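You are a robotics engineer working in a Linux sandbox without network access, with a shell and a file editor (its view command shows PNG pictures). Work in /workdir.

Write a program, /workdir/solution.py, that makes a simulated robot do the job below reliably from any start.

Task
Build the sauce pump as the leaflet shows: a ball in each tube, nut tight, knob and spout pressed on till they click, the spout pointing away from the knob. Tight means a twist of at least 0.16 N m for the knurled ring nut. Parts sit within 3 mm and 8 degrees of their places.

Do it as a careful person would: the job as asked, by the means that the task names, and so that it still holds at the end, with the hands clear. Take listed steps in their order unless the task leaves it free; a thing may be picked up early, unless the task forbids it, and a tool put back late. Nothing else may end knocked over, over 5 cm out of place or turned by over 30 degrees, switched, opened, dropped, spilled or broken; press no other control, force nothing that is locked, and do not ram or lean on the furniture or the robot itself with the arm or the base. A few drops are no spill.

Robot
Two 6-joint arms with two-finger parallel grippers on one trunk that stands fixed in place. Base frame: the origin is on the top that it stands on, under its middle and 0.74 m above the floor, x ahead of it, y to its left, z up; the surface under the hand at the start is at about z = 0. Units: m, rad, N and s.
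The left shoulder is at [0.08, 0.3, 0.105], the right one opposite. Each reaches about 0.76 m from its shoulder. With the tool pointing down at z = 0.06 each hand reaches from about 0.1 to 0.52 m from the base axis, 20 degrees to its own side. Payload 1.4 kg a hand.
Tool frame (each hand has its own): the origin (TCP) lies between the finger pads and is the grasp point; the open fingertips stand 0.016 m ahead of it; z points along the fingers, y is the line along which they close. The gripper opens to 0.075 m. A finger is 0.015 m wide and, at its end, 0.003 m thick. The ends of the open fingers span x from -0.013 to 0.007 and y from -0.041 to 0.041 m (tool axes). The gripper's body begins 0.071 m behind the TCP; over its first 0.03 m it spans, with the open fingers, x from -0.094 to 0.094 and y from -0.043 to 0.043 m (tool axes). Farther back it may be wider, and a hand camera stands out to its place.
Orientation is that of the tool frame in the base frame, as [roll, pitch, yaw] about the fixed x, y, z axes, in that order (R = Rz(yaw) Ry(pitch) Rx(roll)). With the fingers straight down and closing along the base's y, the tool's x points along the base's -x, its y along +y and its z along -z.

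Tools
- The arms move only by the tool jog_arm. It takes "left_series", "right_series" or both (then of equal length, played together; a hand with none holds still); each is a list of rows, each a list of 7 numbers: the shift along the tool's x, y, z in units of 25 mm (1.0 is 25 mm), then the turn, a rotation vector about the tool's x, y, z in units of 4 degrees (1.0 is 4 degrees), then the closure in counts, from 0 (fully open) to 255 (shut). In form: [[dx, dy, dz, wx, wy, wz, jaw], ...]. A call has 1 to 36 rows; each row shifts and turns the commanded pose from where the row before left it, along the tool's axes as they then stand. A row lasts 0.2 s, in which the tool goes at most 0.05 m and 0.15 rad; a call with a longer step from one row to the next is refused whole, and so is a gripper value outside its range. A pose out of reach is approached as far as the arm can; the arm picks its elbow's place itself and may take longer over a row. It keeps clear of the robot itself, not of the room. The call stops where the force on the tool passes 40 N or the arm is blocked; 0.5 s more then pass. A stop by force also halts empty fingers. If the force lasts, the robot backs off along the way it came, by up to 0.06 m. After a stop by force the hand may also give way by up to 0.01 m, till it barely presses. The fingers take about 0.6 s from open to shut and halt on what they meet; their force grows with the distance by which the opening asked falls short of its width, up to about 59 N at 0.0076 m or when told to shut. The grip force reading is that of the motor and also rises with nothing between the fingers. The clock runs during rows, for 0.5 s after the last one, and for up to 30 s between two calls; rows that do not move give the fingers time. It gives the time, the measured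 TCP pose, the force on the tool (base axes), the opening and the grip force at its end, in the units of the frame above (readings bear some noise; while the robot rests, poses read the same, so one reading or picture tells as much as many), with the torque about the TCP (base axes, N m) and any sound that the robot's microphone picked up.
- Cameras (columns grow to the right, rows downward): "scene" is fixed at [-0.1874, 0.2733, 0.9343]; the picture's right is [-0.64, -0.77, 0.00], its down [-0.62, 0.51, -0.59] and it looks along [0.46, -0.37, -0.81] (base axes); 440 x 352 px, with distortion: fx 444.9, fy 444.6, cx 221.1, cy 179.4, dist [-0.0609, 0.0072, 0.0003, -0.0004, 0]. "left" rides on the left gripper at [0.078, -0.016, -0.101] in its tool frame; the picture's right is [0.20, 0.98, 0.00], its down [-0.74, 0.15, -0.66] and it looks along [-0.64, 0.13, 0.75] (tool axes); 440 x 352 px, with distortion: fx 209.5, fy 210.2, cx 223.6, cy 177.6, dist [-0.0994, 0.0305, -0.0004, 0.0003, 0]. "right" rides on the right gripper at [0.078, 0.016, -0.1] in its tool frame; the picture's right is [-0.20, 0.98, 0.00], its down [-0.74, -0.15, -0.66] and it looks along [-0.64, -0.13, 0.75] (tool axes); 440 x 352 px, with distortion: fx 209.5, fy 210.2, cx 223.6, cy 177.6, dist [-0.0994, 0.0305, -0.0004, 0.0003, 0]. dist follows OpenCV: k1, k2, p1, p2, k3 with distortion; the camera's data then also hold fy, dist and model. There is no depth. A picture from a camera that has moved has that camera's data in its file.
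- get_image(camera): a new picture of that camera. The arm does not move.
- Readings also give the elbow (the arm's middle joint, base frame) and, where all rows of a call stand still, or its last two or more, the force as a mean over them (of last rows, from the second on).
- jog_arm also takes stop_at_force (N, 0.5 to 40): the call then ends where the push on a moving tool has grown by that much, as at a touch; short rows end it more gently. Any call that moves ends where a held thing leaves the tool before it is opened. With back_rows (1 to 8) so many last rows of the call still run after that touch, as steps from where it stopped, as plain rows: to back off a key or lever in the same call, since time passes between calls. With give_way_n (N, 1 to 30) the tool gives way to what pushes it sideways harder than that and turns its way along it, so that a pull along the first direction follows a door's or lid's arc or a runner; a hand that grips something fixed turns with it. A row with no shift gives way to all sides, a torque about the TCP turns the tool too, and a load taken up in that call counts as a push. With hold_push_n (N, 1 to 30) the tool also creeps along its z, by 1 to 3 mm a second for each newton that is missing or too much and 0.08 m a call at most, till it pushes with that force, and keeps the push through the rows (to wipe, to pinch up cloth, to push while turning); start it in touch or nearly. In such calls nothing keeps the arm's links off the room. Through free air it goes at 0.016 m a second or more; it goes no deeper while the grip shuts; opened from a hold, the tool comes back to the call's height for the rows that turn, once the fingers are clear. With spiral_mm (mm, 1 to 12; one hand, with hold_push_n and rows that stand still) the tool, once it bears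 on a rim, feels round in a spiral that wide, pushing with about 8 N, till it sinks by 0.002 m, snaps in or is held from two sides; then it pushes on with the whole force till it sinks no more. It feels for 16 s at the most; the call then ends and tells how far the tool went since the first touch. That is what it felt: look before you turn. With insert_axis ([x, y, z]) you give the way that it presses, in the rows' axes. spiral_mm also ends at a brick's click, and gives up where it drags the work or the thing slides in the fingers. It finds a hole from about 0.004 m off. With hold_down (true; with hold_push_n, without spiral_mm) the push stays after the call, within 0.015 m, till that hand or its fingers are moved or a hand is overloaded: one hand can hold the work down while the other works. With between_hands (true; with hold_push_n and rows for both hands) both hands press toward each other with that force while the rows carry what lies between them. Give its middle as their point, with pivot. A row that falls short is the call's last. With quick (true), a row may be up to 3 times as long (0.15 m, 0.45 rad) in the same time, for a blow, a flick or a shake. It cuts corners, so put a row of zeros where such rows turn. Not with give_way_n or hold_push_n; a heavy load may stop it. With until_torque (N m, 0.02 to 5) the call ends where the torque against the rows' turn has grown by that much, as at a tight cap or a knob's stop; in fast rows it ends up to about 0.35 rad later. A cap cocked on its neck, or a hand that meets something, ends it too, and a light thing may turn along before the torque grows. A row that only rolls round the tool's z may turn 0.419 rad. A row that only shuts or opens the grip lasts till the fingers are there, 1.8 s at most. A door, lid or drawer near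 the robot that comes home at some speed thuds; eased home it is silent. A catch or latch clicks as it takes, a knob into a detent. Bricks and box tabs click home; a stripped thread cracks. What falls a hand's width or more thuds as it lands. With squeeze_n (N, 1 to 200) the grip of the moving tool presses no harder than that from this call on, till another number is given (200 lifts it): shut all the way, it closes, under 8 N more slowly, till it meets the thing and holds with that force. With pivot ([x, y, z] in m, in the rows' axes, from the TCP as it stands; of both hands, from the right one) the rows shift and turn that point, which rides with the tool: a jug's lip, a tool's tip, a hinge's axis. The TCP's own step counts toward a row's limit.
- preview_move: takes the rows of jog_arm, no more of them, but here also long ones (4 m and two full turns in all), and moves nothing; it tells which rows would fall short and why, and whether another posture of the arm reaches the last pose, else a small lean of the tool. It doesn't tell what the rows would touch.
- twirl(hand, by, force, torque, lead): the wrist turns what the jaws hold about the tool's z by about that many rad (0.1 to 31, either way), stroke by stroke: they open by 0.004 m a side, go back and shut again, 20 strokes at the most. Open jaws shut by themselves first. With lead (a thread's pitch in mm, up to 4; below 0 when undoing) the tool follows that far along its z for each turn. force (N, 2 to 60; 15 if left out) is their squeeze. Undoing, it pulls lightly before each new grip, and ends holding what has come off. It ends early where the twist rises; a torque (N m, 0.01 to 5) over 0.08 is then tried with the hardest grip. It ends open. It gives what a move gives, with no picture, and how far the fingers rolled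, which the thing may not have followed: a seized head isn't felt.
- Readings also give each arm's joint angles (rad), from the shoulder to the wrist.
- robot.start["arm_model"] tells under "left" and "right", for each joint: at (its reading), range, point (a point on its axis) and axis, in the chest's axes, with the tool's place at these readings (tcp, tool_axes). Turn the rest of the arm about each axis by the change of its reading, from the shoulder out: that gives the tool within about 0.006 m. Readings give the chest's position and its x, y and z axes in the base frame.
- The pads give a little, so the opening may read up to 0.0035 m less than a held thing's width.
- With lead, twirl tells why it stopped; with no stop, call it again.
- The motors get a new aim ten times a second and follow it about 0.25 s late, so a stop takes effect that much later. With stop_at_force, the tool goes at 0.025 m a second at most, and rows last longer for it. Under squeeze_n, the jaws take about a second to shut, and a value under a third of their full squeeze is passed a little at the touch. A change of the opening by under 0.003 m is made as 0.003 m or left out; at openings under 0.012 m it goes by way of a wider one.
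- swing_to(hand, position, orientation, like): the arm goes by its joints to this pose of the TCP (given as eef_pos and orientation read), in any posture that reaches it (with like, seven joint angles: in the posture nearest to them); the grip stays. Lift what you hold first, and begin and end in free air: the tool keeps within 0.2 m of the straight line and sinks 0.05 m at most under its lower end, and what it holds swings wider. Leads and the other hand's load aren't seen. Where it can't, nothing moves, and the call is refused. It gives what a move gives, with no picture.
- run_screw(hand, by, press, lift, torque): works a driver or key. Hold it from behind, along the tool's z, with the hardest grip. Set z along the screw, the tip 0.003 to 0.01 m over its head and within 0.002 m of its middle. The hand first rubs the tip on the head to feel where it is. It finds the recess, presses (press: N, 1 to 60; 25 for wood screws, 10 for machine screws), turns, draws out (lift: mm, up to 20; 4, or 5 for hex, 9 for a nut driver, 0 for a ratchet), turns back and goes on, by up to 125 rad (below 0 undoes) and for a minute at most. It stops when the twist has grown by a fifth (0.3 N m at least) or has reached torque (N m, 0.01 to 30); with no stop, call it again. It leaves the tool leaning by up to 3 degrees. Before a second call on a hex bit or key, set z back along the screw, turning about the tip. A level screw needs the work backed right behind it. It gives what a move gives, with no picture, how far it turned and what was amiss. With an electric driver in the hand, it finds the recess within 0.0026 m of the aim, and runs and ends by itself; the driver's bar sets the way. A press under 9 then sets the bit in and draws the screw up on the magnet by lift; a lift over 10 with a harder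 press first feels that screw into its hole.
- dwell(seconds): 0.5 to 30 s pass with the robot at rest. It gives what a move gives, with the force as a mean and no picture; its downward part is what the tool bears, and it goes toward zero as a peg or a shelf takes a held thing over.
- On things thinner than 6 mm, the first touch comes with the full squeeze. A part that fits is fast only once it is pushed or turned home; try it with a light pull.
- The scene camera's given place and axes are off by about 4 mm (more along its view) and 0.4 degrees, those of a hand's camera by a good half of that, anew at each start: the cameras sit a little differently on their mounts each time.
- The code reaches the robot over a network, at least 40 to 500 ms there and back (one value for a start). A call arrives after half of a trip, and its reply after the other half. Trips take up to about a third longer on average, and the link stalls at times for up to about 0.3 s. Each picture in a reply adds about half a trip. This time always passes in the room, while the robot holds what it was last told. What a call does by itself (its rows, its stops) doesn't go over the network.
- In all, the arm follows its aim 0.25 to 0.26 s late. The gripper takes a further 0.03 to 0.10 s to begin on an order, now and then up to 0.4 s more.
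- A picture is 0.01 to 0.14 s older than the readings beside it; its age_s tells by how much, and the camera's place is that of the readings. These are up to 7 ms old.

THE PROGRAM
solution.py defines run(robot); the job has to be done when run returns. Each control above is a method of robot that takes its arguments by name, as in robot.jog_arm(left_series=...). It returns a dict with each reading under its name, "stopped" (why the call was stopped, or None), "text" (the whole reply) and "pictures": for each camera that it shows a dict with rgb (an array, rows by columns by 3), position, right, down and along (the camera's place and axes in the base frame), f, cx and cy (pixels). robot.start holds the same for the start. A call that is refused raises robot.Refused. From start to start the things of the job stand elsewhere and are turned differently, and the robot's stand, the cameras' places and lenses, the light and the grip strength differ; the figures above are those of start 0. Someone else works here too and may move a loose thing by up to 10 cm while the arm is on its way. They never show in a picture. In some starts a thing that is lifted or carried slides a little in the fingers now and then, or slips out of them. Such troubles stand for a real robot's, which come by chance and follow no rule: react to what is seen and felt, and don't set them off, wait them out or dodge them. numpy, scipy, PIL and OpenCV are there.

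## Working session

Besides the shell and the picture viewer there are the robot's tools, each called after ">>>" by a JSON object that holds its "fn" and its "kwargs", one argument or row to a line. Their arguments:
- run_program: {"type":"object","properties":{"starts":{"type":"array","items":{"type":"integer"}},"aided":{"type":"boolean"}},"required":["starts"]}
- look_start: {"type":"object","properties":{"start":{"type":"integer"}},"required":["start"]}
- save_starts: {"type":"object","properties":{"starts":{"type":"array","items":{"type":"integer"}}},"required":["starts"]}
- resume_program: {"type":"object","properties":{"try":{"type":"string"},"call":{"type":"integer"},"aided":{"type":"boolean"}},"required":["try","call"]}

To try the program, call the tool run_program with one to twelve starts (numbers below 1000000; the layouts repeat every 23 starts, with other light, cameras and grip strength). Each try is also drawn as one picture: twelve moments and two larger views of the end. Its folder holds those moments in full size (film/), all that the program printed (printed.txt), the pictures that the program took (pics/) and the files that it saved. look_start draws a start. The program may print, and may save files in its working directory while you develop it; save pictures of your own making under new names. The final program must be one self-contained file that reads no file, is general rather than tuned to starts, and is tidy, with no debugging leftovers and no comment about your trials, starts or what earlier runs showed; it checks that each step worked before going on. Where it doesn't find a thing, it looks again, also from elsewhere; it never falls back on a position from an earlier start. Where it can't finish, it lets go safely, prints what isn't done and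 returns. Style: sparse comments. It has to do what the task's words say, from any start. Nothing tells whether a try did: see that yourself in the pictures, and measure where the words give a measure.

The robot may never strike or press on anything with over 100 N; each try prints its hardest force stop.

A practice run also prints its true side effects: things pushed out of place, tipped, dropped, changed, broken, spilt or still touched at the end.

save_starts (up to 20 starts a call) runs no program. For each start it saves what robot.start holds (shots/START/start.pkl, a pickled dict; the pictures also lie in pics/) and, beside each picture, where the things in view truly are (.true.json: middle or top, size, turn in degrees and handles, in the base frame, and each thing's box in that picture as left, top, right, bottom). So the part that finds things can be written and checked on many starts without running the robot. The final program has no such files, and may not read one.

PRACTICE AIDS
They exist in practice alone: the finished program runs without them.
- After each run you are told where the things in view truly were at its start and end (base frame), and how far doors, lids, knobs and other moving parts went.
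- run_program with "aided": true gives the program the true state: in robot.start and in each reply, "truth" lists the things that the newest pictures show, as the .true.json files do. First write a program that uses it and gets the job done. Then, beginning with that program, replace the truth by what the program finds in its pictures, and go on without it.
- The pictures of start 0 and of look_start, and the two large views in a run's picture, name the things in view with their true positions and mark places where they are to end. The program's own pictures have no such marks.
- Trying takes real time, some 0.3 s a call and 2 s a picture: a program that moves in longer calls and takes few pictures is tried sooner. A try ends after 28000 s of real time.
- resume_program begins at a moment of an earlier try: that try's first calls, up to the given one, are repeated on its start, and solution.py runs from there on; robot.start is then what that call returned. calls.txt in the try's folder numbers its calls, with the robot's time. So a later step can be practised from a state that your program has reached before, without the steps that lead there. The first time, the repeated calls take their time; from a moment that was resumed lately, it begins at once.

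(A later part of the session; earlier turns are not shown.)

```bash
cd /workdir && cat src/10_geometry.py src/20_shapes.py src/30_parts.py
```

```text
"""Builds the sauce pump.

The hand cameras fit the outlines of the parts. One Kalman filter holds the parts' places together with the
errors of the arms, so every picture also calibrates the arm that took it. Lengths are in m, shapes in mm.
"""
import itertools

import cv2
import numpy as np
from scipy.sparse.csgraph import dijkstra
from scipy.spatial import cKDTree
from scipy.spatial.transform import Rotation

cv2.setNumThreads(1)
RANDOM = np.random.default_rng(0)
UP = np.array([0.0, 0.0, 1.0])


class Trouble(Exception):
    """A step went wrong in a way that a new attempt may mend."""


# ---------------------------------------------------------------- geometry

def size(v):
    return np.sqrt((np.asarray(v) ** 2).sum(-1))


def unit(v):
    return v / np.maximum(size(v), 1e-12)[..., None]


def pose(p=(0, 0, 0), R=np.eye(3)):
    p, R = np.asarray(p, float), np.asarray(R, float)
    T = np.zeros(np.broadcast_shapes(p.shape[:-1], R.shape[:-2]) + (4, 4))
    T[..., :3, :3], T[..., :3, 3], T[..., 3, 3] = R, p, 1
    return T


def shift(x=0.0, y=0.0, z=0.0):
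    return pose(np.stack(np.broadcast_arrays(x, y, z), -1))


def about(axis, angle):
    T = np.zeros(np.shape(angle) + (4, 4))
    i, j = (axis + 1) % 3, (axis + 2) % 3
    T[..., axis, axis] = T[..., 3, 3] = 1
    T[..., i, i] = T[..., j, j] = np.cos(angle)
    T[..., j, i] = np.sin(angle)
    T[..., i, j] = -T[..., j, i]
    return T


def inv(T):
    R = np.swapaxes(T[..., :3, :3], -1, -2)
    return pose(-(R @ T[..., :3, 3:])[..., 0], R)


def put(T, P):
    """Points P (one, or rows of them) carried by the poses T."""
    if np.ndim(P) == 1:
        return T[..., :3, :3] @ P + T[..., :3, 3]
    return P @ np.swapaxes(T[..., :3, :3], -1, -2) + T[..., None, :3, 3]


def rotation(v):
    return Rotation.from_rotvec(np.reshape(v, (-1, 3))).as_matrix().reshape(np.shape(v) + (3,))


def nudge(T, x):
    """T shifted by x[:3] and turned about its own origin by x[3:]."""
    return pose(T[..., :3, 3] + x[..., :3], rotation(x[..., 3:]) @ T[..., :3, :3])


def gap(A, B):
    """The nudge that takes A to B."""
    R = B[..., :3, :3] @ np.swapaxes(A[..., :3, :3], -1, -2)
    turn = Rotation.from_matrix(R.reshape(-1, 3, 3)).as_rotvec().reshape(R.shape[:-1])
    return np.concatenate([B[..., :3, 3] - A[..., :3, 3], turn], -1)


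def lever(r):
    """Takes a nudge about one point to the same motion about a point r farther on."""
    G = np.eye(6)
    G[:3, 3:] = np.cross(np.eye(3), r).T
    return G


def grid(*axes):
    return np.stack(np.meshgrid(*axes, indexing="ij"), -1).reshape(-1, len(axes))


def all_round(n):
    return np.arange(n) * 2 * np.pi / n


def yaw(T):
    return np.arctan2(T[..., 1, 0], T[..., 0, 0])


def lean(T):
    return np.arccos(np.clip(T[..., 2, 2], -1, 1))


# ---------------------------------------------------------------- shapes

def circle(r, z, x=0.0, y=0.0, n=32):
    return np.c_[x + r * np.cos(all_round(n)), y + r * np.sin(all_round(n)), np.full(n, z)]


def lathe(profile, x=0.0, y=0.0, n=32):
    return np.array([circle(max(r, 1e-3), z, x, y, n) for r, z in profile])


def rounded(hx, hy, r, z):
    a = np.concatenate([np.linspace(k, k + 1, 6) for k in range(4)]) * np.pi / 2
    sx, sy = np.repeat([1, -1, -1, 1], 6), np.repeat([1, 1, -1, -1], 6)
    return np.c_[sx * (hx - r) + r * np.cos(a), sy * (hy - r) + r * np.sin(a), np.full(24, z)]


def capped(rings):
    ends = [ring.mean(0) + (ring - ring.mean(0)) * 1e-4 for ring in (rings[0], rings[-1])]
    return np.array([ends[0], *rings, ends[1]])


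def block(lo, hi):
    ring = np.array([[hi[0], hi[1]], [lo[0], hi[1]], [lo[0], lo[1]], [hi[0], lo[1]]], float)
    return capped([np.c_[ring, np.full(4, z)] for z in (lo[2], hi[2])])


def pipe(path, r, n=16):
    """Rings round a path that lies in the x-z plane."""
    leg = unit(np.diff(path, axis=0))
    along = unit(np.vstack([leg[:1], leg[:-1] + leg[1:], leg[-1:]]))
    ring = circle(r, 0, n=n)
    return np.array([[x, 0, z] + np.outer(ring[:, 0], [tz, 0, -tx]) + np.outer(ring[:, 1], [0, 1, 0])
                     for (x, z), (tx, tz) in zip(path, along)])


def bent(corners, fillets):
    corners, t = np.array(corners, float), np.linspace(0, 1, 5)[:, None]
    bends = [(1 - t) ** 2 * (b + unit(a - b) * k) + 2 * t * (1 - t) * b + t * t * (b + unit(c - b) * k)
             for a, b, c, k in zip(corners, corners[1:], corners[2:], fillets)]
    return np.vstack([corners[:1], *bends, corners[-1:]])


def spread(a, b, step):
    """For each line from a to b, points about a step apart, and the line that each belongs to."""
    count = np.maximum(np.round(size(b - a) / step), 1).astype(int)
    i = np.repeat(np.arange(len(a)), count)
    part = (np.arange(len(i)) - np.repeat(np.cumsum(count) - count, count) + 0.5) / count[i]
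    return a[i] + (b - a)[i] * part[:, None], i, (size(b - a) / count)[i]


def thinned(P, step):
    return P[np.unique(np.round(P / step).astype(int), axis=0, return_index=True)[1]]


class Shape:
    """Skins stretched over rings, with the edges that a camera can see of them."""

    def __init__(self, skins, step=2.5, solid=None):
        lines, faces = [], []
        for g in skins:
            h = np.roll(g, -1, 1)
            n = unit(np.cross(h[1:] - g[:-1], g[1:] - h[:-1]))
            wide = size(h - g) > 0.05
            lines.append([v[wide[1:-1]] for v in (g[1:-1], h[1:-1], n[:-1], n[1:])])
            lines.append([v[wide[1:] & wide[:-1]] for v in (g[:-1], g[1:], n, np.roll(n, 1, 1))])
        for g in skins if solid is None else solid:
            h = np.roll(g, -1, 1)
            faces += [np.stack(t, 2).reshape(-1, 3, 3) for t in ((g[:-1], h[:-1], h[1:]), (g[:-1], h[1:], g[1:]))]
        a, b, n1, n2 = (np.vstack(v) for v in zip(*lines))
        folded = (n1 * n2).sum(1) < 0.99999
        a, b, n1, n2 = a[folded], b[folded], n1[folded], n2[folded]
        self.P, i, self.length = spread(a / 1000, b / 1000, step / 1000)
        self.tangent, self.n1, self.n2 = unit(b - a)[i], n1[i], n2[i]
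        self.sharp = (self.n1 * self.n2).sum(1) < 0.8
        faces = np.vstack(faces) / 1000
        n = np.cross(faces[:, 1] - faces[:, 0], faces[:, 2] - faces[:, 0])
        self.faces, self.normals, self.areas = (v[size(n) > 1e-7] for v in (faces, unit(n), size(n) / 2))
        self.middle = (self.P.min(0) + self.P.max(0)) / 2
        self.radius = size(self.P - self.middle).max()

    def surface(self, n):
        """Points strewn evenly over the shape, with their normals."""
        i = RANDOM.choice(len(self.faces), n, p=self.areas / self.areas.sum())
        return (RANDOM.dirichlet(np.ones(3), n)[..., None] * self.faces[i]).sum(1), self.normals[i]

    def hides(self, eye, P, slack=0.0015):
        """Which of the points P the shape hides from the eye, all in the shape's frame."""
        rays = P - eye
        far = size(rays)
        near = size(np.cross(rays, self.middle - eye)) < self.radius * far
        hidden = np.zeros(len(P), bool)
        if near.any():
            faces = self.faces[((eye - self.faces[:, 0]) * self.normals).sum(1) > 1e-5] - eye
            w = np.linalg.inv(faces).transpose(2, 0, 1).astype(np.float32) @ rays[near].T.astype(np.float32)
            hidden[near] = ((w.min(0) >= 0) & (w.sum(0) > 1 + slack / far[near])).any(0)
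        return hidden

    def edges(self, eye):
        front1, front2 = (((eye - self.P) * n).sum(1) > 0 for n in (self.n1, self.n2))
        i = np.flatnonzero((front1 != front2) | (self.sharp & front1))
        return i[~self.hides(eye, self.P[i])]


# ---------------------------------------------------------------- the parts

BIG_TUBE, SMALL_TUBE, TUBE_TOP = -0.0309, 0.0343, 0.130
CROCK_TOP, CROCK_FLOOR = 0.110, 0.006


def crock_skins():
    profile = ((2, 0), (0, 2), (0, 108.2), (0.7, 109.4), (2, 110), (3.9, 110), (5.2, 109.4), (5.9, 108.2), (5.9, 6))
    return [np.array([rounded(75 - i, 50 - i, 15 - i, z) for i, z in profile])]


def body_skins():
    big, small = BIG_TUBE * 1000, SMALL_TUBE * 1000
    a, b = np.linspace(1.525, 2 * np.pi - 1.525, 18), np.linspace(-1.525, 1.525, 14)
    foot = np.c_[np.r_[big + 20 * np.cos(a), small + 17 * np.cos(b)], np.r_[20 * np.sin(a), 17 * np.sin(b)]]
    return [capped([np.c_[foot, np.full(32, z)] for z in (0, 15)]),
            lathe([(18, 15), (18, 130), (14.8, 130), (14.8, 15)], big),
            lathe([(10.9, 15), (10.9, 130), (7.8, 130), (7.8, 15)], small)]


def lid_skins():
    return [block((-76, -51, 0), (76, 51, 2)), block((-40, 48.6, 2), (40, 51, 17)),
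            block((-40, -51, 2), (40, -48.6, 17)),
            lathe([(20, 2), (19, 2), (19, 0)], -30), lathe([(13.2, 2), (12.2, 2), (12.2, 0)], 35)]


def spring_skins(radius=11.5, wire=0.8, turns=8.5):
    a = np.linspace(0, 2 * np.pi * turns, int(turns * 14))
    out, ring = np.c_[np.cos(a), np.sin(a), 0 * a], circle(wire, 0, n=12)[None]
    middle = out * radius + np.outer(np.linspace(wire, 50 - wire, len(a)), UP)
    return [middle[:, None] + ring[..., :1] * out[:, None] - ring[..., 1:2] * UP]


def spout_skins():
    path = bent([(0, 36.6), (0, 61.2), (57.5, 69.2), (69.9, 50.8)], (13.2, 9.5))
    tip = path[-1] + unit(path[-1] - path[-2]) * 9.8
    return [lathe([(11.2, 8), (12.4, 0), (15, 0), (15, 29.8), (5.4, 36.6), (5.4, 36.7)]), pipe(path, 5.4),
            capped(pipe(np.array([path[-1], tip]), 6))]


def leaflet_skins():
    return [put(shift(0, -96, 4.7) @ about(0, np.radians(60)), block((-210, 0, -3), (210, 301.4, 0)))]


def board_skins():
    return [block((-125, -70, 0), (125, 70, 10))]


class Kind:
    """What is known of a sort of part. Its origin is at its foot and its z points up when it stands."""

    def __init__(self, name, skins, colour, mass=0.0, lathed=False, solid=None):
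        self.name, self.colour, self.mass, self.lathed = name, colour, mass, lathed
        self.shape = Shape(skins, solid=solid)
        step = float(np.clip(self.shape.radius / 20, 0.002, 0.01))
        strewn = self.shape.surface(int(4 * self.shape.areas.sum() / step ** 2))[0]
        self.points = thinned(np.vstack([self.shape.P, strewn]), step)
        self.hull = thinned(self.points, 0.008)


CROCK = Kind("crock", crock_skins(), "tan")
BOARD = Kind("board", board_skins(), "tan")
LEAFLET = Kind("leaflet", leaflet_skins(), "white")
BODY = Kind("body", body_skins(), "steel")
LID = Kind("lid", lid_skins(), "steel")
SPOUT = Kind("spout", spout_skins(), "steel")
SPRING = Kind("spring", spring_skins(), "steel", solid=[lathe([(9, 0), (9, 0.1)])])
BALL = Kind("ball", [lathe([(6.4 * np.sin(t), 6.4 - 6.4 * np.cos(t)) for t in np.linspace(0, np.pi, 13)], n=24)],
            "steel", lathed=True)
PLUNGER = Kind("plunger", [lathe([(0, 0), (14.1, 0), (14.1, 15.5), (6, 15.5), (6, 113.5), (4.5, 115), (0, 115)])],
               "steel", lathed=True)
NUT = Kind("nut", [lathe([(0, 0), (23.9, 0), (23.9, 22.2), (22.1, 24), (6.4, 24), (6.4, 14)])], "steel", lathed=True)
COLLAR = Kind("collar", [lathe([(7.1, 6.5), (7.1, 0), (12.8, 0), (12.8, 13), (7.1, 13), (7.1, 6.5)])], "white",
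              lathed=True)
KNOB = Kind("knob", [lathe([(0, 0), (11.2, 0), (11.2, 15), (20.2, 17), (20.2, 25), (15.6, 32), (0, 32)])], "red",
            lathed=True)


class Thing:
    """A part in the room. While a hand holds it, T is its pose in the tool frame."""

    def __init__(self, kind, T):
        self.kind, self.T, self.hand = kind, T, None

    def where(self):
        return self.T if self.hand is None else self.hand.tool() @ self.T
```

```bash
cd /workdir && cat src/40_arm.py src/50_view.py
```

```text
# ---------------------------------------------------------------- the arms

LINKS = np.array([0.02, 0.264, 0.245, 0.06, 0.074, 0.1663, 0.044])
LOW = np.array([-2.583, -1.535, 0.035, -1.535, 0.035, -2.059])
HIGH = np.array([3.019, 2.059, 3.054, 1.535, 3.106, 2.059])
STIFFNESS = np.array([80.0, 80, 80, 10, 10, 10])
FRICTION = np.array([5, 6, 9, -7, -6.5, 6.5]) / 1000  # as lag in rad; the signs make a shake cancel at the tool
SHAKE = np.geomspace(3.5, 1.5, 7) * (-1) ** np.arange(7)
SWEEP = np.array([0.4, 0.45, 0.4, 0.25, 0.2, 0.1])  # roughly how far the hand goes per rad of each joint
OPEN = 0.075

# How far the true arm may be from its readings. The last two change as it moves.
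DOUBTS = dict(zero=[0.01, 0.015, 0.02, 0.06, 0.025, 0.035], flex=[0.002, 0.003, 0.01], play=[0.002] * 3 + [0.005] * 3,
              links=[0.0015] * 7, base=[0.02] * 3 + [0.015] * 3, mount=[0.002] * 3 + [0.003] * 3,
              drift=[0.002] * 3 + [0.003] * 3, slack=[0.001] * 3 + [0.003] * 3)
DOUBT = np.concatenate(list(DOUBTS.values()))
SLOT = {name: slice(end - len(v), end)
        for (name, v), end in zip(DOUBTS.items(), np.cumsum([len(v) for v in DOUBTS.values()]))}

# Sections of a finger from its root to its tip: z, back and front x, thickness, gap to the pad's plane.
FINGER = np.array([[-66, -50, 13, 20, 3], [-55, -41, 7.8, 23.3, 3.5], [-18, -30.5, 7.8, 7.7, 0], [16, -7, 5.2, 2.3, 0]])


def finger_rings(swell):
    rings = capped([np.array([[f + swell, g, z], [f + swell, t + swell, z], [b - swell, min(t, 8) + swell, z],
                              [b - swell, 0, z]]) + [0, 0, swell] for z, b, f, t, g in FINGER])
    return rings, (rings * [1, -1, 1])[:, ::-1]


def finger_balls():
    balls = []
    for z in (14.5, 11, 7, 3, -1, -6, -11, -17, -24, -32, -41, -51, -60):
        back, front, thick = (np.interp(z, FINGER[:, 0], FINGER[:, k]) for k in (1, 2, 3))
        r = max(thick / 2, 1.5)
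        back = min(back, -11)
        balls += [(x, r, z, r) for x in np.linspace(back + r, front - r, int((front - back) / (2 * r + 1)) + 1)]
    return np.array(balls) / 1000


FINGER_RINGS, FINGER_BALLS = finger_rings(0), finger_balls()
FINGERS, STOUT_FINGERS = ([Shape([rings]) for rings in finger_rings(swell)] for swell in (0, 1.2))
PALM = Shape([block((-94, -45, -104), (4, 45, -66)), block((-78, -34, -205), (-10, 34, -104)),
              block((4, -32, -125), (94, 32, -88))])
PALM_BALLS = np.array([(x, y, -86, 21) for x in (-76, -46, -16) for y in (-27, 0, 27)]
                      + [(-44, 0, z, 37) for z in (-120, -145, -170)]
                      + [(x, 0, -118, 12) for x in (5, 25, 45, 65)]) / 1000
LIMB = Shape([block((-36, -36, -30), (36, 36, 290))])


def chain(side, q, links=LINKS):
    """The frames of upper arm, forearm, wrist and tool at the joint angles q."""
    q, L = np.moveaxis(q, -1, 0), np.moveaxis(links, -1, 0)
    upper = shift(0.06, 0.3 * side, 0.105) @ about(2, -side * q[0]) @ shift(L[0]) @ about(1, q[1])
    fore = upper @ shift(z=L[1]) @ about(1, q[2])
    wrist = fore @ shift(-L[3], 0, L[2]) @ about(1, q[3])
    hand = wrist @ shift(z=L[4]) @ about(0, -side * (q[4] - np.pi / 2)) @ about(2, -side * q[5])
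    return upper, fore, wrist, hand @ shift(L[6], 0, L[5])


def joints(side, T):
    """The joint angles at which the tool reads T; nan where it is out of reach."""
    w = put(T, np.array([-LINKS[6], 0, -LINKS[5]])) - [0.06, 0.3 * side, 0.105]
    heading = np.arctan2(w[..., 1], w[..., 0])
    M = about(2, -heading) @ T
    pitch = (np.arctan2(M[..., 0, 2], M[..., 2, 2]) + np.pi / 4) % (2 * np.pi) - np.pi / 4
    swing = -np.arcsin(np.clip(M[..., 1, 2], -1, 1))
    roll = yaw(about(0, -swing) @ about(1, -pitch) @ M)
    x, h = size(w[..., :2]) - LINKS[0] - LINKS[4] * np.sin(pitch), w[..., 2] - LINKS[4] * np.cos(pitch)
    a, b = LINKS[1], np.hypot(LINKS[2], LINKS[3])
    bend = (x * x + h * h - a * a - b * b) / (2 * a * b)
    bend = np.arccos(np.where(abs(bend) < 1, bend, np.nan))
    q2 = np.arctan2(x, h) - np.arctan2(b * np.sin(bend), a + b * np.cos(bend))
    q3 = bend + np.arctan2(LINKS[3], LINKS[2])
    return np.stack([-side * heading, q2, q3, pitch - q2 - q3, np.pi / 2 - side * swing, -side * roll], -1)


def leeway(q):
    """How far the joints are from their stops, from a straight elbow and from a folded wrist."""
    room = np.minimum(q - LOW - [0, 0, 0.45, 0, 0.3, 0], HIGH - q - [0, 0, 0.2, 0, 0.3, 0]).min(-1)
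    return np.nan_to_num(room, nan=-1.0)


def weight_torques(q):
    wrist = 1.5 * np.sin(q[..., 1:4].sum(-1)) * np.sin(q[..., 4])
    fore = q[..., 1] + q[..., 2]
    elbow = wrist + 4.6 * np.sin(fore) - 1.1 * np.cos(fore)
    return np.stack([elbow + 8 * np.sin(q[..., 1]), elbow, wrist], -1)


def seen_pose(picture):
    axes = np.c_[picture["right"], picture["down"], picture["along"]]
    return pose(picture["position"], Rotation.from_matrix(axes).as_matrix())


class Arm:
    """One arm: its calibration, and a drive that makes up for the friction and softness of its joints."""

    def __init__(self, robot, name):
        self.robot, self.name, self.side = robot, name, 1.0 if name == "left" else -1.0
        self.errors = np.zeros(len(DOUBT))
        self.way, self.bias, self.travelled = np.zeros(6), np.zeros(6), np.zeros(6)
        self.held, self.jaw, self.heard, self.q = None, 0.0, "", None
        self.read(robot.start)
        self.goal = self.aim = self.q
        self.aim_known = False
        self.mount = inv(chain(self.side, self.q)[3]) @ seen_pose(robot.start["pictures"][name])

    def read(self, reply):
        turn = Rotation.from_euler("xyz", reply[self.name + "_orientation"]).as_matrix()
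        self.now_at(joints(self.side, pose(reply[self.name + "_eef_pos"], turn)))
        self.width = reply[self.name + "_gripper_width"]
        self.heard += " ".join(line for line in reply["text"].lower().splitlines() if "sound" in line)

    def now_at(self, q):
        if self.q is not None:
            self.travelled += abs(q - self.q)
            self.way = np.clip(self.way + (q - self.q) / 0.005, -1, 1)
        self.q = q

    def frames(self, q, errors=None, way=0.0):
        e = self.errors if errors is None else errors
        true = q + e[..., SLOT["zero"]] + e[..., SLOT["drift"]] + e[..., SLOT["slack"]] + e[..., SLOT["play"]] * way
        true[..., 1:4] += e[..., SLOT["flex"]] * weight_torques(q)
        foot = shift(0.06, 0.3 * self.side)
        base = nudge(foot, e[..., SLOT["base"]]) @ inv(foot)
        return [base @ T for T in chain(self.side, true, LINKS + e[..., SLOT["links"]])]

    def tool(self, errors=None):
        return self.frames(self.q, errors, self.way)[3]

    def eye(self, errors=None):
        """The camera in the tool frame."""
        return nudge(self.mount, (self.errors if errors is None else errors)[..., SLOT["mount"]])

    def solve(self, T, exact=True, way=0.0):
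        """The joint readings at which the tool truly is at T."""
        foot = shift(0.06, 0.3 * self.side)
        rough = foot @ inv(nudge(foot, self.errors[SLOT["base"]]))
        want = joints(self.side, rough @ T)
        q = want - self.errors[SLOT["zero"]]
        for _ in range(2 * exact):
            q = q + want - joints(self.side, rough @ self.frames(q, way=way)[3])
        return q

    def balls(self, q, opening):
        """Spheres that cover the arm at the joint readings q: centres, radii and how many belong to the fingers."""
        upper, fore, wrist, tool = self.frames(q)
        finger = FINGER_BALLS + [0, opening / 2, 0, 0]
        hand = np.vstack([finger, finger * [1, -1, 1, 1], PALM_BALLS, [*put(self.mount, -0.009 * UP), 0.021]])
        along = np.linspace(0, 1, 7)[:, None]
        groups = [(tool, hand), (wrist, np.array([[0, 0, 0, 0.04], [0, 0, 0.04, 0.036], [0.045, 0, 0.074, 0.04]])),
                  (fore, along * [0, 0, 0.21, 0] + [-0.055, 0, 0.02, 0.038]),
                  (upper, along * [0, 0, 0.264, 0] + [0, 0, 0, 0.048])]
        centres = np.concatenate([put(T, b[:, :3]) for T, b in groups], -2)
        return centres, np.concatenate([b[:, 3] for _, b in groups]), 2 * len(finger)

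    def fingers(self, shapes=FINGERS):
        return [(shape, shift(y=sign * self.width / 2)) for shape, sign in zip(shapes, (1, -1))]

    def solids(self):
        upper, fore, _, tool = self.frames(self.q, way=self.way)
        return ([(shape, tool @ T) for shape, T in self.fingers(STOUT_FINGERS)]
                + [(PALM, tool), (LIMB, upper), (LIMB, fore @ shift(-0.055))])

    def effort(self, q, force, point):
        """How far the joints' aims must lead for a force at a point of the tool frame."""
        P = put(chain(self.side, q[..., None, :] + np.vstack([np.zeros(6), np.eye(6) * 1e-5]))[3], point)
        return ((P[..., 1:, :] - P[..., :1, :]) * np.asarray(force)[..., None, :]).sum(-1) / 1e-5 / STIFFNESS

    def sag(self, q):
        if self.held is None:
            return self.bias
        kind = self.held.kind
        return self.bias + self.effort(q, UP * 9.8 * kind.mass, put(self.held.T, kind.shape.middle))

    def synchronise(self):
        """Learns the commanded pose by naming one. Only in free air."""
        T = chain(self.side, self.q + self.sag(self.q))[3]
        self.read(self.robot.swing_to(hand=self.name, position=T[:3, 3].tolist(),
                                      orientation=Rotation.from_matrix(T[:3, :3]).as_euler("xyz").tolist()))
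        self.aim, self.goal, self.aim_known = joints(self.side, T), self.q, True

    def send(self, aims, **options):
        aims = np.vstack([self.aim, np.clip(aims, LOW + 0.005, HIGH - 0.005)])
        T = chain(self.side, aims)[3]
        step = gap(T[:-1], T[1:])
        pieces = np.maximum(size(step[:, :3]) / 0.046, size(step[:, 3:]) / 0.14).astype(int) + 1
        aims = np.vstack([aims[:1]] + [np.linspace(a, b, n + 1)[1:] for a, b, n in zip(aims, aims[1:], pieces)])
        T = chain(self.side, aims)[3]
        rows = gap(np.eye(4), inv(T[:-1]) @ T[1:]) / np.repeat([0.025, np.radians(4)], 3)
        rows = np.c_[rows, np.full(len(rows), self.jaw)]
        for first in range(0, len(rows), 36):
            reply = self.robot.jog_arm(**{self.name + "_series": rows[first:first + 36].tolist()}, **options)
            self.read(reply)
            if reply["stopped"]:
                self.goal = self.aim = self.q
                self.aim_known = False
                raise Trouble(f"the {self.name} arm {reply['stopped']}")
        self.aim = aims[-1]

    def drive(self, path, lead=0.0, shake=0.0, settle=False):
        """Goes through the joint readings of path, one a row. A shake frees the joints of their friction."""
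        path = np.atleast_2d(path)
        if shake:
            extra = np.outer((-1) ** np.arange(len(path)), FRICTION) * shake
        else:
            extra = np.clip(np.diff(path, axis=0, prepend=self.goal[None]) / 0.001, -1, 1) * abs(FRICTION)
        aims = path + self.sag(path) + lead
        end = aims[-1] + np.outer(np.r_[SHAKE, 0] if settle else [0], FRICTION)
        self.goal = path[-1]
        self.send(np.vstack([aims + extra, end if settle or shake else aims[-1] + extra[-1]]))
        if settle or shake:
            self.way = self.way / 2
            self.travelled += 0.005

    def line(self, T, step=0.012, start=None):
        """The joint readings that take the tool straight to T."""
        start = self.frames(self.goal)[3] if start is None else start
        x = gap(start, T)
        n = int(max(size(x[:3]), size(x[3:]) * 0.15) / step) + 1
        path = self.solve(nudge(start, np.linspace(0, 1, n + 1)[1:, None] * x))
        if (leeway(path) < -0.02).any():
            raise Trouble(f"the {self.name} arm does not reach")
        return path

    def set_jaw(self, opening, squeeze=None):
        self.jaw = float(np.clip(255 * (1 - opening / OPEN), 0, 255))
        self.send(np.tile(self.aim, (1 if squeeze is None else 2, 1)), **({"squeeze_n": squeeze} if squeeze else {}))


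# ---------------------------------------------------------------- pictures

ROWS = 250  # the gripper fills the rest of the picture


def pick(image, uv):
    flat = np.asarray(uv, np.float32).reshape(-1, 2)
    padded = np.resize(flat, (-(-len(flat) // 500) * 500, 2)).reshape(-1, 500, 2)
    values = cv2.remap(image, padded, None, cv2.INTER_LINEAR)
    return values.reshape(padded.size // 2, -1)[:len(flat)].reshape(*uv.shape[:-1], -1)


def doubled(n):
    """A direction without its sign."""
    return np.stack([n[..., 0] ** 2 - n[..., 1] ** 2, 2 * n[..., 0] * n[..., 1]], -1)


def draws(S, n):
    values, axes = np.linalg.eigh(S)
    return RANDOM.normal(size=(n, len(S))) * np.sqrt(np.maximum(values, 0)) @ axes.T


class View:
    """A picture of a hand camera. T is the camera's pose: x right, y down, z ahead."""

    def __init__(self, picture, arm, others):
        self.rgb = np.array(picture["rgb"][:ROWS], np.uint8)
        self.f = np.array([picture["f"], picture.get("fy", picture["f"])])
        self.c = np.array([picture["cx"], picture["cy"]])
        self.k = np.asarray(picture.get("dist", np.zeros(5)), float)
        self.arm, self.q, self.way, self.others = arm, arm.q, arm.way, others
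        self.T = arm.tool() @ arm.eye()
        self.fingers, self.cache = arm.fingers(), {}
        self.mask_fingers()

    def mask_fingers(self, rim=7):
        taken = np.ones(self.rgb.shape[:2], np.uint8)
        taken[3:-2, 4:-3] = 0
        for shape, T in self.fingers:
            uv = self.lens(put(inv(self.arm.eye()) @ T, shape.P))
            hull = cv2.convexHull(np.round(uv[uv[:, 1] < ROWS + 60]).astype(np.int32))
            cv2.fillConvexPoly(taken, hull, 1)
            cv2.polylines(taken, [hull], True, 1, rim)
        self.free = taken == 0

    def slopes(self):
        if "slopes" not in self.cache:
            tone = cv2.GaussianBlur(np.log(self.rgb.astype(np.float32) + 25), (0, 0), 0.7)
            gx, gy = (cv2.Sobel(tone, -1, *d, scale=0.125) for d in ((1, 0), (0, 1)))
            self.cache["slopes"] = gx, gy, 3 * float(np.sqrt(np.percentile((gx * gx + gy * gy).sum(2), 35))) + 0.009
        return self.cache["slopes"]

    def edge_field(self, blur):
        """Direction and clearness of the edges near each pixel."""
        if "field" not in self.cache:
            gx, gy, grain = self.slopes()
            xx, yy, xy = (gx * gx).sum(2), (gy * gy).sum(2), (gx * gy).sum(2)
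            self.cache["field"] = np.dstack([xx - yy, 2 * xy]) * (self.free / (xx + yy + grain ** 2))[..., None]
        return cv2.GaussianBlur(self.cache["field"], (0, 0), blur)

    def lens(self, Q):
        x = Q[..., :2] / np.maximum(Q[..., 2:], 1e-3)
        r2, k = np.minimum(x[..., :1] ** 2 + x[..., 1:] ** 2, 4), self.k
        x = x * (1 + (k[0] + k[1] * r2) * r2 + 2 * (x @ k[[3, 2]])[..., None]) + r2 * k[[3, 2]]
        return x * self.f + self.c

    def project(self, P):
        return self.lens((P - self.T[:3, 3]) @ self.T[:3, :3])

    def sees(self, uv):
        h, w = self.free.shape
        return self.free[np.clip(uv[..., 1] + 0.5, 0, h - 1).astype(int), np.clip(uv[..., 0] + 0.5, 0, w - 1).astype(int)]

    def hidden(self, P, others):
        hidden = np.zeros(len(P), bool)
        for shape, T in others:
            back = inv(T)
            hidden[~hidden] = shape.hides(put(back, self.T[:3, 3]), put(back, P[~hidden]))
        return hidden

    def visible_edges(self, shape, T, others):
        i = shape.edges(put(inv(T), self.T[:3, 3]))
        return i[~self.hidden(put(T, shape.P[i]), others)]

    def trace(self, shape, T, i):
        """For the edge points i: pixels, normals, lengths in pixels, and how a nudge moves them along the normals."""
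        P = put(T, shape.P[i])
        uv = self.project(P)
        slope = (self.project(P[:, None] + np.eye(3) * 1e-5) - uv[:, None]) / 1e-5
        along = ((shape.tangent[i] @ T[:3, :3].T)[..., None] * slope).sum(1)
        n = unit(along[:, ::-1] * [-1, 1])
        g = (slope * n[:, None]).sum(2)
        return uv, n, np.minimum(size(along) * shape.length[i], 4), np.c_[g, np.cross(P - T[:3, 3], g)]

    def seek(self, uv, n, reach):
        """Along each normal, the offset of the likeliest edge and how clear that is."""
        s = np.arange(-reach - 0.5, reach + 0.6, 0.5)
        spots = (uv[:, None] + s[None, :, None] * n[:, None]).astype(np.float32)
        gx, gy, grain = self.slopes()
        gx, gy = (cv2.remap(g, spots, None, cv2.INTER_CUBIC) for g in (gx, gy))
        across = ((gx * n[:, 0, None, None] + gy * n[:, 1, None, None]) ** 2).sum(2)
        along = (gx * gx + gy * gy).sum(2) - across
        e = np.sqrt(across)
        peak = (e[:, 1:-1] >= e[:, :-2]) & (e[:, 1:-1] > e[:, 2:]) & self.sees(spots[:, 1:-1])
        clear = (np.maximum(across - 3 * along, 0) / (across + grain ** 2))[:, 1:-1] * peak
        i, j = np.arange(len(uv)), (clear * e[:, 1:-1] ** 0.3 * np.exp(-(s[1:-1] / reach) ** 2)).argmax(1)
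        a, b, c = e[i, j], e[i, j + 1], e[i, j + 2]
        return s[j + 1] + 0.25 * np.clip((a - c) / np.minimum(a - 2 * b + c, -1e-9), -1, 1), clear[i, j]

    def search(self, shape, T, i, S, blur):
        """The nudge, within the covariance S, that lays the edge points i best on the picture's edges."""
        i = RANDOM.permutation(i)[:220]
        _, n, length, _ = self.trace(shape, T, i)
        want, stiff = doubled(n) * length[:, None] / length.sum(), np.linalg.pinv(S, hermitian=True)
        x, scale = draws(S, 3000 if blur > 8 else 800) * 1.2, 1.0
        for sigma, keep in ((6, 60), (4, 40), (2.5, 25), (1.6, 12), (1.0, 1)):
            if sigma > 0.75 * blur + 0.5:
                continue
            uv = self.lens(put(inv(self.T) @ nudge(T, x), shape.P[i]))
            score = (pick(self.edge_field(sigma), uv) * want).sum((1, 2)) * max(sigma, 1.5)
            best = x[np.argsort(0.006 * (x @ stiff * x).sum(1) - score)[:keep]]
            scale = min(0.7 * sigma / blur, 0.6 * scale)
            x = np.vstack([best, best[RANDOM.integers(keep, size=600)] + draws(S, 600) * scale])
        return x[0]

    def evidence(self, shape, T, i, reach):
        """Linear equations for the nudge that fits the edge points i: slopes, offsets, weights, length in view."""
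        uv, n, length, J = self.trace(shape, T, i)
        seen = self.sees(uv)
        if not seen.any():
            return J[seen], length[seen], length[seen], 0.0
        offset, clear = self.seek(uv[seen], n[seen], reach)
        return J[seen], offset, clear * length[seen], length[seen].sum()


def fit(shape, T, S, views, others):
    """Fits a shape near T, known with covariance S, to pictures.

    Returns the nudge, the information matrix and vector, the share of the outline found, and its length in pixels.
    """
    x, blur = np.zeros(6), 2.0
    edges = [v.visible_edges(shape, T, others + v.others) for v in views]
    if len(views) == 1 and len(edges[0]):
        uv, _, _, J = views[0].trace(shape, T, edges[0])
        J = J[views[0].sees(uv)]
        blur = np.sqrt((J @ S * J).sum(1).mean()) if len(J) else 0
        if blur > 1.8:
            x = views[0].search(shape, T, edges[0], S, blur)
    G = lever(-T[:3, :3] @ shape.middle)
    flaw = G @ np.diag(np.repeat([0.0003, 0.003], 3) ** 2) @ G.T
    H, g, traced = np.zeros((6, 6)), np.zeros(6), np.zeros(6)
    for reach in (3, 2.5, 2, 1.5, 1.5) if blur > 1 else (2, 1.5, 1.5):
        U = nudge(T, x)
        if size((x - traced) * np.repeat([1, 0.04], 3)) > 0.002:
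            edges, traced = [v.visible_edges(shape, U, others + v.others) for v in views], x
        rows = [v.evidence(shape, U, i, reach) for v, i in zip(views, edges)]
        J, offset, weight = (np.concatenate([r[k] for r in rows]) for k in range(3))
        length = sum(r[3] for r in rows)
        if length < 15:
            return x, H, g, 0.0, length
        offset = offset + J @ x
        for _ in range(4):
            w = 0.6 * weight / (1 + ((J @ x - offset) * 2.5 / reach) ** 2) ** 2
            H, g = J.T @ (J * w[:, None]), J.T @ (w * offset)
            damp = np.linalg.inv(np.eye(6) + H @ flaw)
            H, g = damp @ H, damp @ g
            x = S @ np.linalg.solve(np.eye(6) + H @ S, g)
    return x, H, g, (weight * np.exp(-(J @ x - offset) ** 2)).sum() / length, length
```

```bash
cd /workdir && cat src/60_belief.py src/70_room.py dev/log.py dev/util.py dev/fake.py dev/p_survey.py
```

```text
# ---------------------------------------------------------------- what is known

def doubt(T, spans, point=None):
    """The covariance of a nudge of T, from spans along and about the axes through a point."""
    G = np.eye(6) if point is None else lever(T[:3, 3] - point)
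    return G @ np.diag(np.square(spans)) @ G.T


def resting(across, turn=0.0):
    return [across, across, 0.0002, 0.002, 0.002, turn]


class Belief:
    """A Kalman filter over the errors of both arms and the poses of all things."""

    def __init__(self, robot):
        self.robot, self.things = robot, []
        self.arms = [Arm(robot, "left"), Arm(robot, "right")]
        self.slots = {arm: np.arange(len(DOUBT)) + k * len(DOUBT) for k, arm in enumerate(self.arms)}
        self.P = np.diag(np.tile(DOUBT, 2) ** 2)
        for arm in self.arms:
            self.update(self.arm_slopes(arm)[0][:3], np.eye(3) / 0.005 ** 2, np.zeros(3))

    def other(self, arm):
        return self.arms[arm is self.arms[0]]

    def add(self, kind, T, spans):
        thing = Thing(kind, T)
        self.slots[thing] = np.arange(6) + len(self.P)
        self.P = np.pad(self.P, (0, 6))
        self.things.append(thing)
        self.reset(thing, T, spans)
        return thing

    def reset(self, thing, T, spans, point=None):
        i = self.slots[thing]
        thing.T, self.P[i], self.P[:, i] = T, 0, 0
        self.P[np.ix_(i, i)] = doubt(T, spans, point)

    def loosen(self, things, spans, point=None):
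        """Allows for the things having moved as one."""
        point = things[0].T[:3, 3] if point is None else point
        i = np.concatenate([self.slots[t] for t in things])
        G = np.vstack([lever(t.T[:3, 3] - point) for t in things])
        self.P[np.ix_(i, i)] += G @ np.diag(np.square(spans)) @ G.T

    def age(self, arm):
        """The errors that go with an arm's posture fade as it moves."""
        for name, far in (("drift", size(arm.travelled) / 0.8), ("slack", arm.travelled / 0.006)):
            i, keep = self.slots[arm][SLOT[name]], np.exp(-far) * np.ones(6)
            arm.errors[SLOT[name]] *= keep
            self.P[i] *= keep[:, None]
            self.P[:, i] *= keep
            self.P[i, i] += (1 - keep ** 2) * DOUBT[SLOT[name]] ** 2
        arm.travelled = np.zeros(6)

    def arm_slopes(self, arm):
        """How the state nudges an arm's tool and its camera."""
        errors = arm.errors + np.vstack([np.zeros(len(DOUBT)), np.eye(len(DOUBT)) * 1e-5])
        tool = arm.tool(errors)
        slopes = np.zeros((2, 6, len(self.P)))
        for A, T in zip(slopes, (tool, tool @ arm.eye(errors))):
            A[:, self.slots[arm]] = gap(T[0], T[1:]).T / 1e-5
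        return slopes

    def slopes(self, thing):
        A = np.zeros((6, len(self.P)))
        if thing.hand is None:
            A[:, self.slots[thing]] = np.eye(6)
            return A
        R = thing.hand.tool()[:3, :3]
        A[:, self.slots[thing]] = np.kron(np.eye(2), R)
        return A + lever(R @ thing.T[:3, 3]) @ self.arm_slopes(thing.hand)[0]

    def update(self, A, H, g):
        cross = self.P @ A.T
        gain = cross @ np.linalg.inv(np.eye(len(A)) + H @ A @ cross)
        self.P -= gain @ H @ cross.T
        self.P = (self.P + self.P.T) / 2
        x = gain @ g
        for arm in self.arms:
            arm.errors += x[self.slots[arm]]
        for thing in self.things:
            thing.T = nudge(thing.T, x[self.slots[thing]])

    def photograph(self, arm):
        picture = self.robot.get_image(camera=arm.name)["pictures"][arm.name]
        arm.now_at(joints(arm.side, seen_pose(picture) @ inv(arm.mount)))
        for each in self.arms:
            self.age(each)
        return View(picture, arm, self.other(arm).solids())

    def sight_fingers(self, view):
        """Finds from the fingers' outlines how the camera sits on its mount."""
        arm, camera = view.arm, view.T
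        pair = Shape([put(shift(y=T[1, 3] * 1000), rings) for rings, (_, T) in zip(FINGER_RINGS, view.fingers)])
        pair.sharp[:] = False
        view.T, view.free, others, view.others = arm.eye(), np.ones_like(view.free), view.others, []
        view.free[ROWS - 16:] = False
        A = np.zeros((6, len(self.P)))
        A[:, self.slots[arm][SLOT["mount"]]] = -lever(-view.T[:3, 3])
        _, H, g, support, _ = fit(pair, np.eye(4), A @ self.P @ A.T, [view], [])
        if support > 0.3:
            self.update(A, H, g)
        view.T, view.others, view.cache = camera, others, {}
        view.mask_fingers()

    def sight(self, view, thing, least=0.3):
        """Measures a thing in a view. True if it is there, False if not, None if the view can't tell."""
        arm, T, shape = view.arm, thing.where(), thing.kind.shape
        view.T = arm.tool() @ arm.eye()
        if view.sees(view.project(put(T, shape.P[::7]))).mean() < 0.12:
            return None
        A = self.slopes(thing) - lever(T[:3, 3] - view.T[:3, 3]) @ self.arm_slopes(arm)[1]
        others = [(t.kind.shape, t.where()) for t in self.things if t is not thing]
        _, H, g, support, length = fit(shape, T, A @ self.P @ A.T, [view], others)
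        if length < max(25, 1200 * shape.radius):
            return None
        if support > least:
            self.update(A, H, g)
            view.T = arm.tool() @ arm.eye()
        return support > least


# ---------------------------------------------------------------- moving about

POLE = np.array([[0, 0, 0.01, 0.062], [0, 0, 0.05, 0.045]]
                + [[0.015 - 0.3 * z, 0, z, 0.028] for z in np.arange(0.08, 0.66, 0.03)])
TALLEST = 0.135


class Room(Belief):
    """Plans moves that keep clear of the things, the furniture and the robot."""

    def __init__(self, robot):
        super().__init__(robot)
        self.floor = TALLEST  # until the table has been looked over

    def all_of(self, kind):
        return [t for t in self.things if t.kind is kind]

    def before_wall(self, P):
        """How far the points are in front of the leaflet's prop, behind which nothing is known."""
        room = np.ones(P.shape[:-1])
        for leaflet in self.all_of(LEAFLET):
            room = 0.09 - (P - leaflet.T[:3, 3]) @ leaflet.T[:3, 1]
        return room

    def obstacles(self, arm, skip=(), parked=False):
        """A function that gives the arm's clearance at rows of joint readings."""
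        points = [put(t.T, t.kind.points) for t in self.things if t.hand is None and t not in skip]
        tree = cKDTree(np.vstack(points + [[[0, 0, -1]]]), balanced_tree=False)
        other = self.other(arm)
        robot = [POLE] + [[[0.06, 0.3 * a.side, z, 0.05] for z in (0.02, 0.06)] for a in self.arms]
        if not parked:
            centres, radii, fingers = other.balls(other.q, other.width)
            robot.append(np.c_[centres, np.maximum(radii, 0.01)][np.r_[:fingers:9, fingers:len(radii)]])
        robot = np.vstack(robot)
        robot_tree = cKDTree(robot[:, :3])

        def clearance(q, opening=None, load=None):
            centres, radii, fingers = arm.balls(q, arm.width if opening is None else opening)
            radii = radii + 0.004 * (np.arange(len(radii)) >= fingers)
            shoulder = size(centres[:, -7:] - centres[:, [-18]]).min(1) - 0.08
            if load is not None:
                centres = np.concatenate([put(arm.frames(q)[3], load), centres], 1)
                radii = np.r_[np.full(len(load), 0.002), radii]
            room = np.minimum(tree.query(centres, distance_upper_bound=0.08)[0], self.before_wall(centres))
            far, i = robot_tree.query(centres[:, :-7], 2, distance_upper_bound=0.13)
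            far = (far - np.r_[robot[:, 3], 0][i]).min(2) - 0.008
            room[:, :-7] = np.minimum(room[:, :-7], np.minimum(far, centres[:, :-7, 2] - self.floor))
            return np.minimum((room - radii).min(1), shoulder)

        return clearance

    def route(self, arm, goal, margin=0.018):
        """The corners of a short free way through random postures."""
        clearance = self.obstacles(arm)
        load = None if arm.held is None else put(arm.held.T, arm.held.kind.hull)
        nodes = ends = np.array([arm.goal, goal])
        at_ends = clearance(ends, load=load) - 0.002

        def free(q):
            need = np.minimum((at_ends + 0.1 * size((q[:, None] - ends) * SWEEP)).min(1), margin)
            return (clearance(q, load=load) >= need) & (leeway(q) > min(0.02, leeway(ends).min() - 0.01))

        tested = {}
        for stray in (0, 0.12, 0.25, 0.45, 0.8):
            if stray:
                mix = np.clip(RANDOM.uniform(-0.2, 1.2, (90, 1)), 0, 1)
                q = ends[0] + mix * (ends[1] - ends[0]) + stray * RANDOM.normal([0, -0.9, 0, 0, 0, 0], 0.7, (90, 6))
                nodes = np.vstack([nodes, q[free(q)][:35]])
            cost = size((nodes[:, None] - nodes) * SWEEP) + 0.03
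            for (a, b), ok in tested.items():
                cost[a, b] = cost[b, a] = cost[a, b] * ok
            for _ in range(70):
                before, way = dijkstra(cost, indices=0, return_predecessors=True)[1], [1]
                if before[1] < 0:
                    break
                while way[0]:
                    way.insert(0, before[way[0]])
                for a, b in zip(way, way[1:]):
                    if (a, b) not in tested:
                        tested[a, b] = free(np.linspace(nodes[a], nodes[b], int(cost[a, b] / 0.012) + 2)).all()
                    if not tested[a, b]:
                        cost[a, b] = cost[b, a] = 0
                        break
                else:
                    return nodes[way]
        raise Trouble(f"the {arm.name} arm finds no free way")

    def travel(self, arm, goal, settle=False):
        if not arm.aim_known:
            arm.synchronise()
        corners, path = self.route(arm, goal), []
        speed = 1.0 if arm.held is None else 0.7
        for a, b in zip(corners, corners[1:]):
            rows = int(max(size((b - a) * SWEEP) / 0.05, size(b - a) / 0.15) / speed) + 1
            t = np.linspace(0, 1, rows + 2)[1:]
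            path.append(a + np.outer(t - np.sin(2 * np.pi * t) / 14, b - a))
        arm.drive(np.vstack(path), settle=settle)

    def outlooks(self, arm, targets, near, far, n=1500):
        """Random joint readings that put one of the targets into the clear part of the picture, and the cameras."""
        targets = targets[RANDOM.integers(len(targets), size=n)]
        heading = np.arctan2(targets[:, 1] - 0.3 * arm.side, targets[:, 0] - 0.06)
        a = RANDOM.uniform([-0.7, 1.6, -1, -2], [0.7, 3.3, 1, 2], (n, 4)).T
        camera = about(2, heading + a[0]) @ about(1, a[1]) @ about(0, a[2]) @ about(2, a[3]) @ arm.eye()
        spot = unit(RANDOM.uniform([-0.3, -0.6, 1], [0.3, -0.35, 1], (n, 3))) * RANDOM.uniform(near, far, (n, 1))
        camera[:, :3, 3] = targets - (camera[:, :3, :3] @ spot[..., None])[..., 0]
        q = arm.solve(camera @ inv(arm.eye()), exact=False)
        good = leeway(q) > 0.06
        return q[good], camera[good]

    def first_clear(self, arm, q, margin, most=160):
        """The index of the first of the joint readings that has this margin."""
        clearance = self.obstacles(arm)
        load = None if arm.held is None else put(arm.held.T, arm.held.kind.hull)
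        for first in range(0, min(len(q), most), 20):
            good = np.flatnonzero(clearance(q[first:first + 20], load=load) > margin)
            if len(good):
                return first + good[0]
        return None

    def stance(self, arm, heading, tilt=0.45, reach=0.2, height=0.25):
        """A posture with the hand drawn in over the arm's foot; a positive heading is toward the middle."""
        T = shift(0.06, 0.3 * arm.side) @ about(2, -arm.side * heading) @ shift(reach, 0, height) @ about(1, np.pi - tilt)
        return joints(arm.side, T)


import pickle as _pk
class Logged:
    def __init__(s,robot):
        s.r=robot; s.start=robot.start; s.Refused=robot.Refused; s.f=open('log.pkl','wb'); s.n=0; s.truth={}; s.put('start',{},robot.start)
    def put(s,n,a,r):
        if r.get('pictures') and r.get('truth') is not None: s.last=r['truth']
        r=dict(r); r['pictures']={k:{**p,'rgb':cv2.imencode('.png',np.asarray(p['rgb'],np.uint8))[1]} for k,p in (r.get('pictures') or {}).items()}
        _pk.dump((n,a,r),s.f); s.f.flush()
    def __getattr__(s,n):
        def f(**a):
            r=getattr(s.r,n)(**a); s.n+=1; s.put(n,a,r); return r
        return f
KINDS={'sauce crock':CROCK,'pump body':BODY,'plunger':PLUNGER,'pump lid':LID,'knurled ring nut':NUT,'portion collar':COLLAR,'pump knob':KNOB,'valve ball':BALL,'parts board':BOARD,'leaflet':LEAFLET,'pump spring':SPRING,'pump spout':SPOUT}
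def tpose(o): return shift(*o['centre'][:2],o['foot_top_z'][0])@about(2,np.radians(o['yaw']))
import pickle,cv2,numpy as np,glob
np.set_printoptions(precision=4,suppress=True,linewidth=170)
def load(run):
    if isinstance(run,int): run=glob.glob(f'/workdir/runs/{run:03d}_*')[0]
    f=open(run+'/log.pkl','rb');L=[]
    while True:
        try: L.append(pickle.load(f))
        except (EOFError,pickle.UnpicklingError): break
        for p in ((L[-1][2] or {}).get('pictures') or {}).values():
            if p['rgb'].ndim<3: p['rgb']=cv2.imdecode(p['rgb'],1)
    return L
def sheet(ims,n,name='a',fx=1):
    ims=[cv2.resize(i,None,fx=fx,fy=fx,interpolation=cv2.INTER_CUBIC if fx>1 else cv2.INTER_AREA) if fx!=1 else i for i in ims]
    H=max(i.shape[0] for i in ims);W=max(i.shape[1] for i in ims)
    ims=[cv2.copyMakeBorder(i,0,H-i.shape[0],0,W-i.shape[1],cv2.BORDER_CONSTANT) for i in ims]
    while len(ims)%n: ims.append(np.zeros_like(ims[0]))
    cv2.imwrite(f'/workdir/v/{name}.png',np.vstack([np.hstack(ims[i:i+n]) for i in range(0,len(ims),n)])[:,:,::-1])
def label(im,t):
    im=np.ascontiguousarray(im).copy();cv2.putText(im,str(t),(2,11),0,0.4,(255,255,0),1,cv2.LINE_AA);return im
"""kinematic stand-in for the robot, to catch errors before a real run"""
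from util import *
import core as C, json
from scipy.spatial.transform import Rotation as Ro
class Fake:
    class Refused(Exception): pass
    def __init__(s,n):
        s.start=pickle.load(open(f'/workdir/shots/{n}/start.pkl','rb'));s.t=0;s.w={}
        D=[]
        for f in glob.glob(f'/workdir/shots/{n}/pics/*.true.json'):
            t=json.load(open(f));D+=t if isinstance(t,list) else t['things']
        s.start['truth']=s.truth=D;s.T={};s.M={}
        for h in ('left','right'):
            s.T[h]=C.pose(s.start[h+'_eef_pos'],Ro.from_euler('xyz',s.start[h+'_orientation']).as_matrix());s.M[h]=C.inv(s.T[h])@C.seen_pose(s.start['pictures'][h]);s.w[h]=.075
    def rep(s):
        r=dict(stopped=None,text='',time=s.t,pictures={})
        for h,T in s.T.items(): r.update({h+'_eef_pos':T[:3,3].tolist(),h+'_orientation':Ro.from_matrix(T[:3,:3]).as_euler('xyz').tolist(),h+'_gripper_width':s.w[h]})
        return r
    def swing_to(s,hand,position,orientation): s.T[hand]=C.pose(position,Ro.from_euler('xyz',orientation).as_matrix());s.t+=1;return s.rep()
    def jog_arm(s,**k):
        for h in s.T:
            for r in k.get(h+'_series',[]):
                r=np.array(r);assert C.size(r[:3])<=2 and C.size(r[3:6])*np.radians(4)<=.15
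                s.T[h]=s.T[h]@C.nudge(np.eye(4),r[:6]*np.repeat([.025,np.radians(4)],3));s.t+=.2;s.w[h]=.075*(1-r[6]/255)
        s.t+=.8;return s.rep()
    def get_image(s,camera):
        T=s.T[camera]@s.M[camera];s.t+=.4
        return dict(truth=s.truth,pictures={camera:{**s.start['pictures'][camera],'position':T[:3,3],'right':T[:3,0],'down':T[:3,1],'along':T[:3,2]}})
if __name__=='__main__':
    import runpy,sys,os;os.chdir('/tmp');r=Fake(int(sys.argv[1]));runpy.run_path('/workdir/solution.py')['run'](r);print('time',r.t)
def run(robot):
    robot=Logged(robot); room=Room(robot); views=[]
    def look(arm):
        v=room.photograph(arm); views.append(v)
        for o in robot.last:
            if o['name']=='leaflet' and not room.things: room.add(LEAFLET,tpose(o),resting(.001))
        return v
    for arm in room.arms:
        for k,(h,t) in enumerate(((0,.8),(.6,.8),(1.1,.6))):
            q=room.stance(arm,h,t)
            if k==0 or room.first_clear(arm,q[None],.02) is not None:
                try: room.travel(arm,q); look(arm)
                except Trouble as e: print(e)
        room.travel(arm,room.stance(arm,0))
    cells=np.c_[grid(np.arange(.05,.9,.03),np.arange(-.75,.76,.03)),np.zeros(29*51)]
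    r=np.min([size(cells[:,:2]-[.06,.3*s]) for s in (1,-1)],0)
    cells=cells[(r>.09)&(r<.62)&(size(cells)>.08)&(room.before_wall(cells)>.17)]
    need=np.where(cells[:,1]<.42,1,.1)
    def quality(v,cam):
        Q=put(inv(cam),cells)
        ray=cells-cam[...,None,:3,3]
        return v.sees(v.lens(Q))*np.minimum(.27/np.maximum(Q[...,2],.01),1)**2*np.minimum(-unit(ray)[...,2]/.75,1)**2
    for v in views: need*=1-.6*quality(v,v.T)
    for arm in (room.arms[0],)*6+(room.arms[1],)*11:
        if arm is room.arms[1] and views[-1].arm is room.arms[0]: room.travel(room.arms[0],room.stance(room.arms[0],0))
        v=[v for v in views if v.arm is arm][0]
        mine=need*np.where(cells[:,1]*arm.side>-.1,1,.3)
        q,cam=room.outlooks(arm,cells[RANDOM.choice(len(cells),300,p=mine/mine.sum())],.26,.4,8000)
        ok=(arm.frames(q)[3][:,2,3]>.185);q,cam=q[ok][:400],cam[ok][:400]
        gain=quality(v,cam)@mine/(1+.4*size((q-arm.q)*SWEEP));o=np.argsort(-gain);i=room.first_clear(arm,q[o],.03)
        if i is None: print('no view');continue
        try: room.travel(arm,q[o[i]])
        except Trouble as e: print(e);continue
        v=look(arm);need*=1-.6*quality(v,v.T);print(arm.name,len(q),i,gain[o[i]].round(1),need.sum().round(),q[o[i]].round(2),(arm.q-arm.goal).round(3))
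    import time;print('cpu',time.process_time())
```

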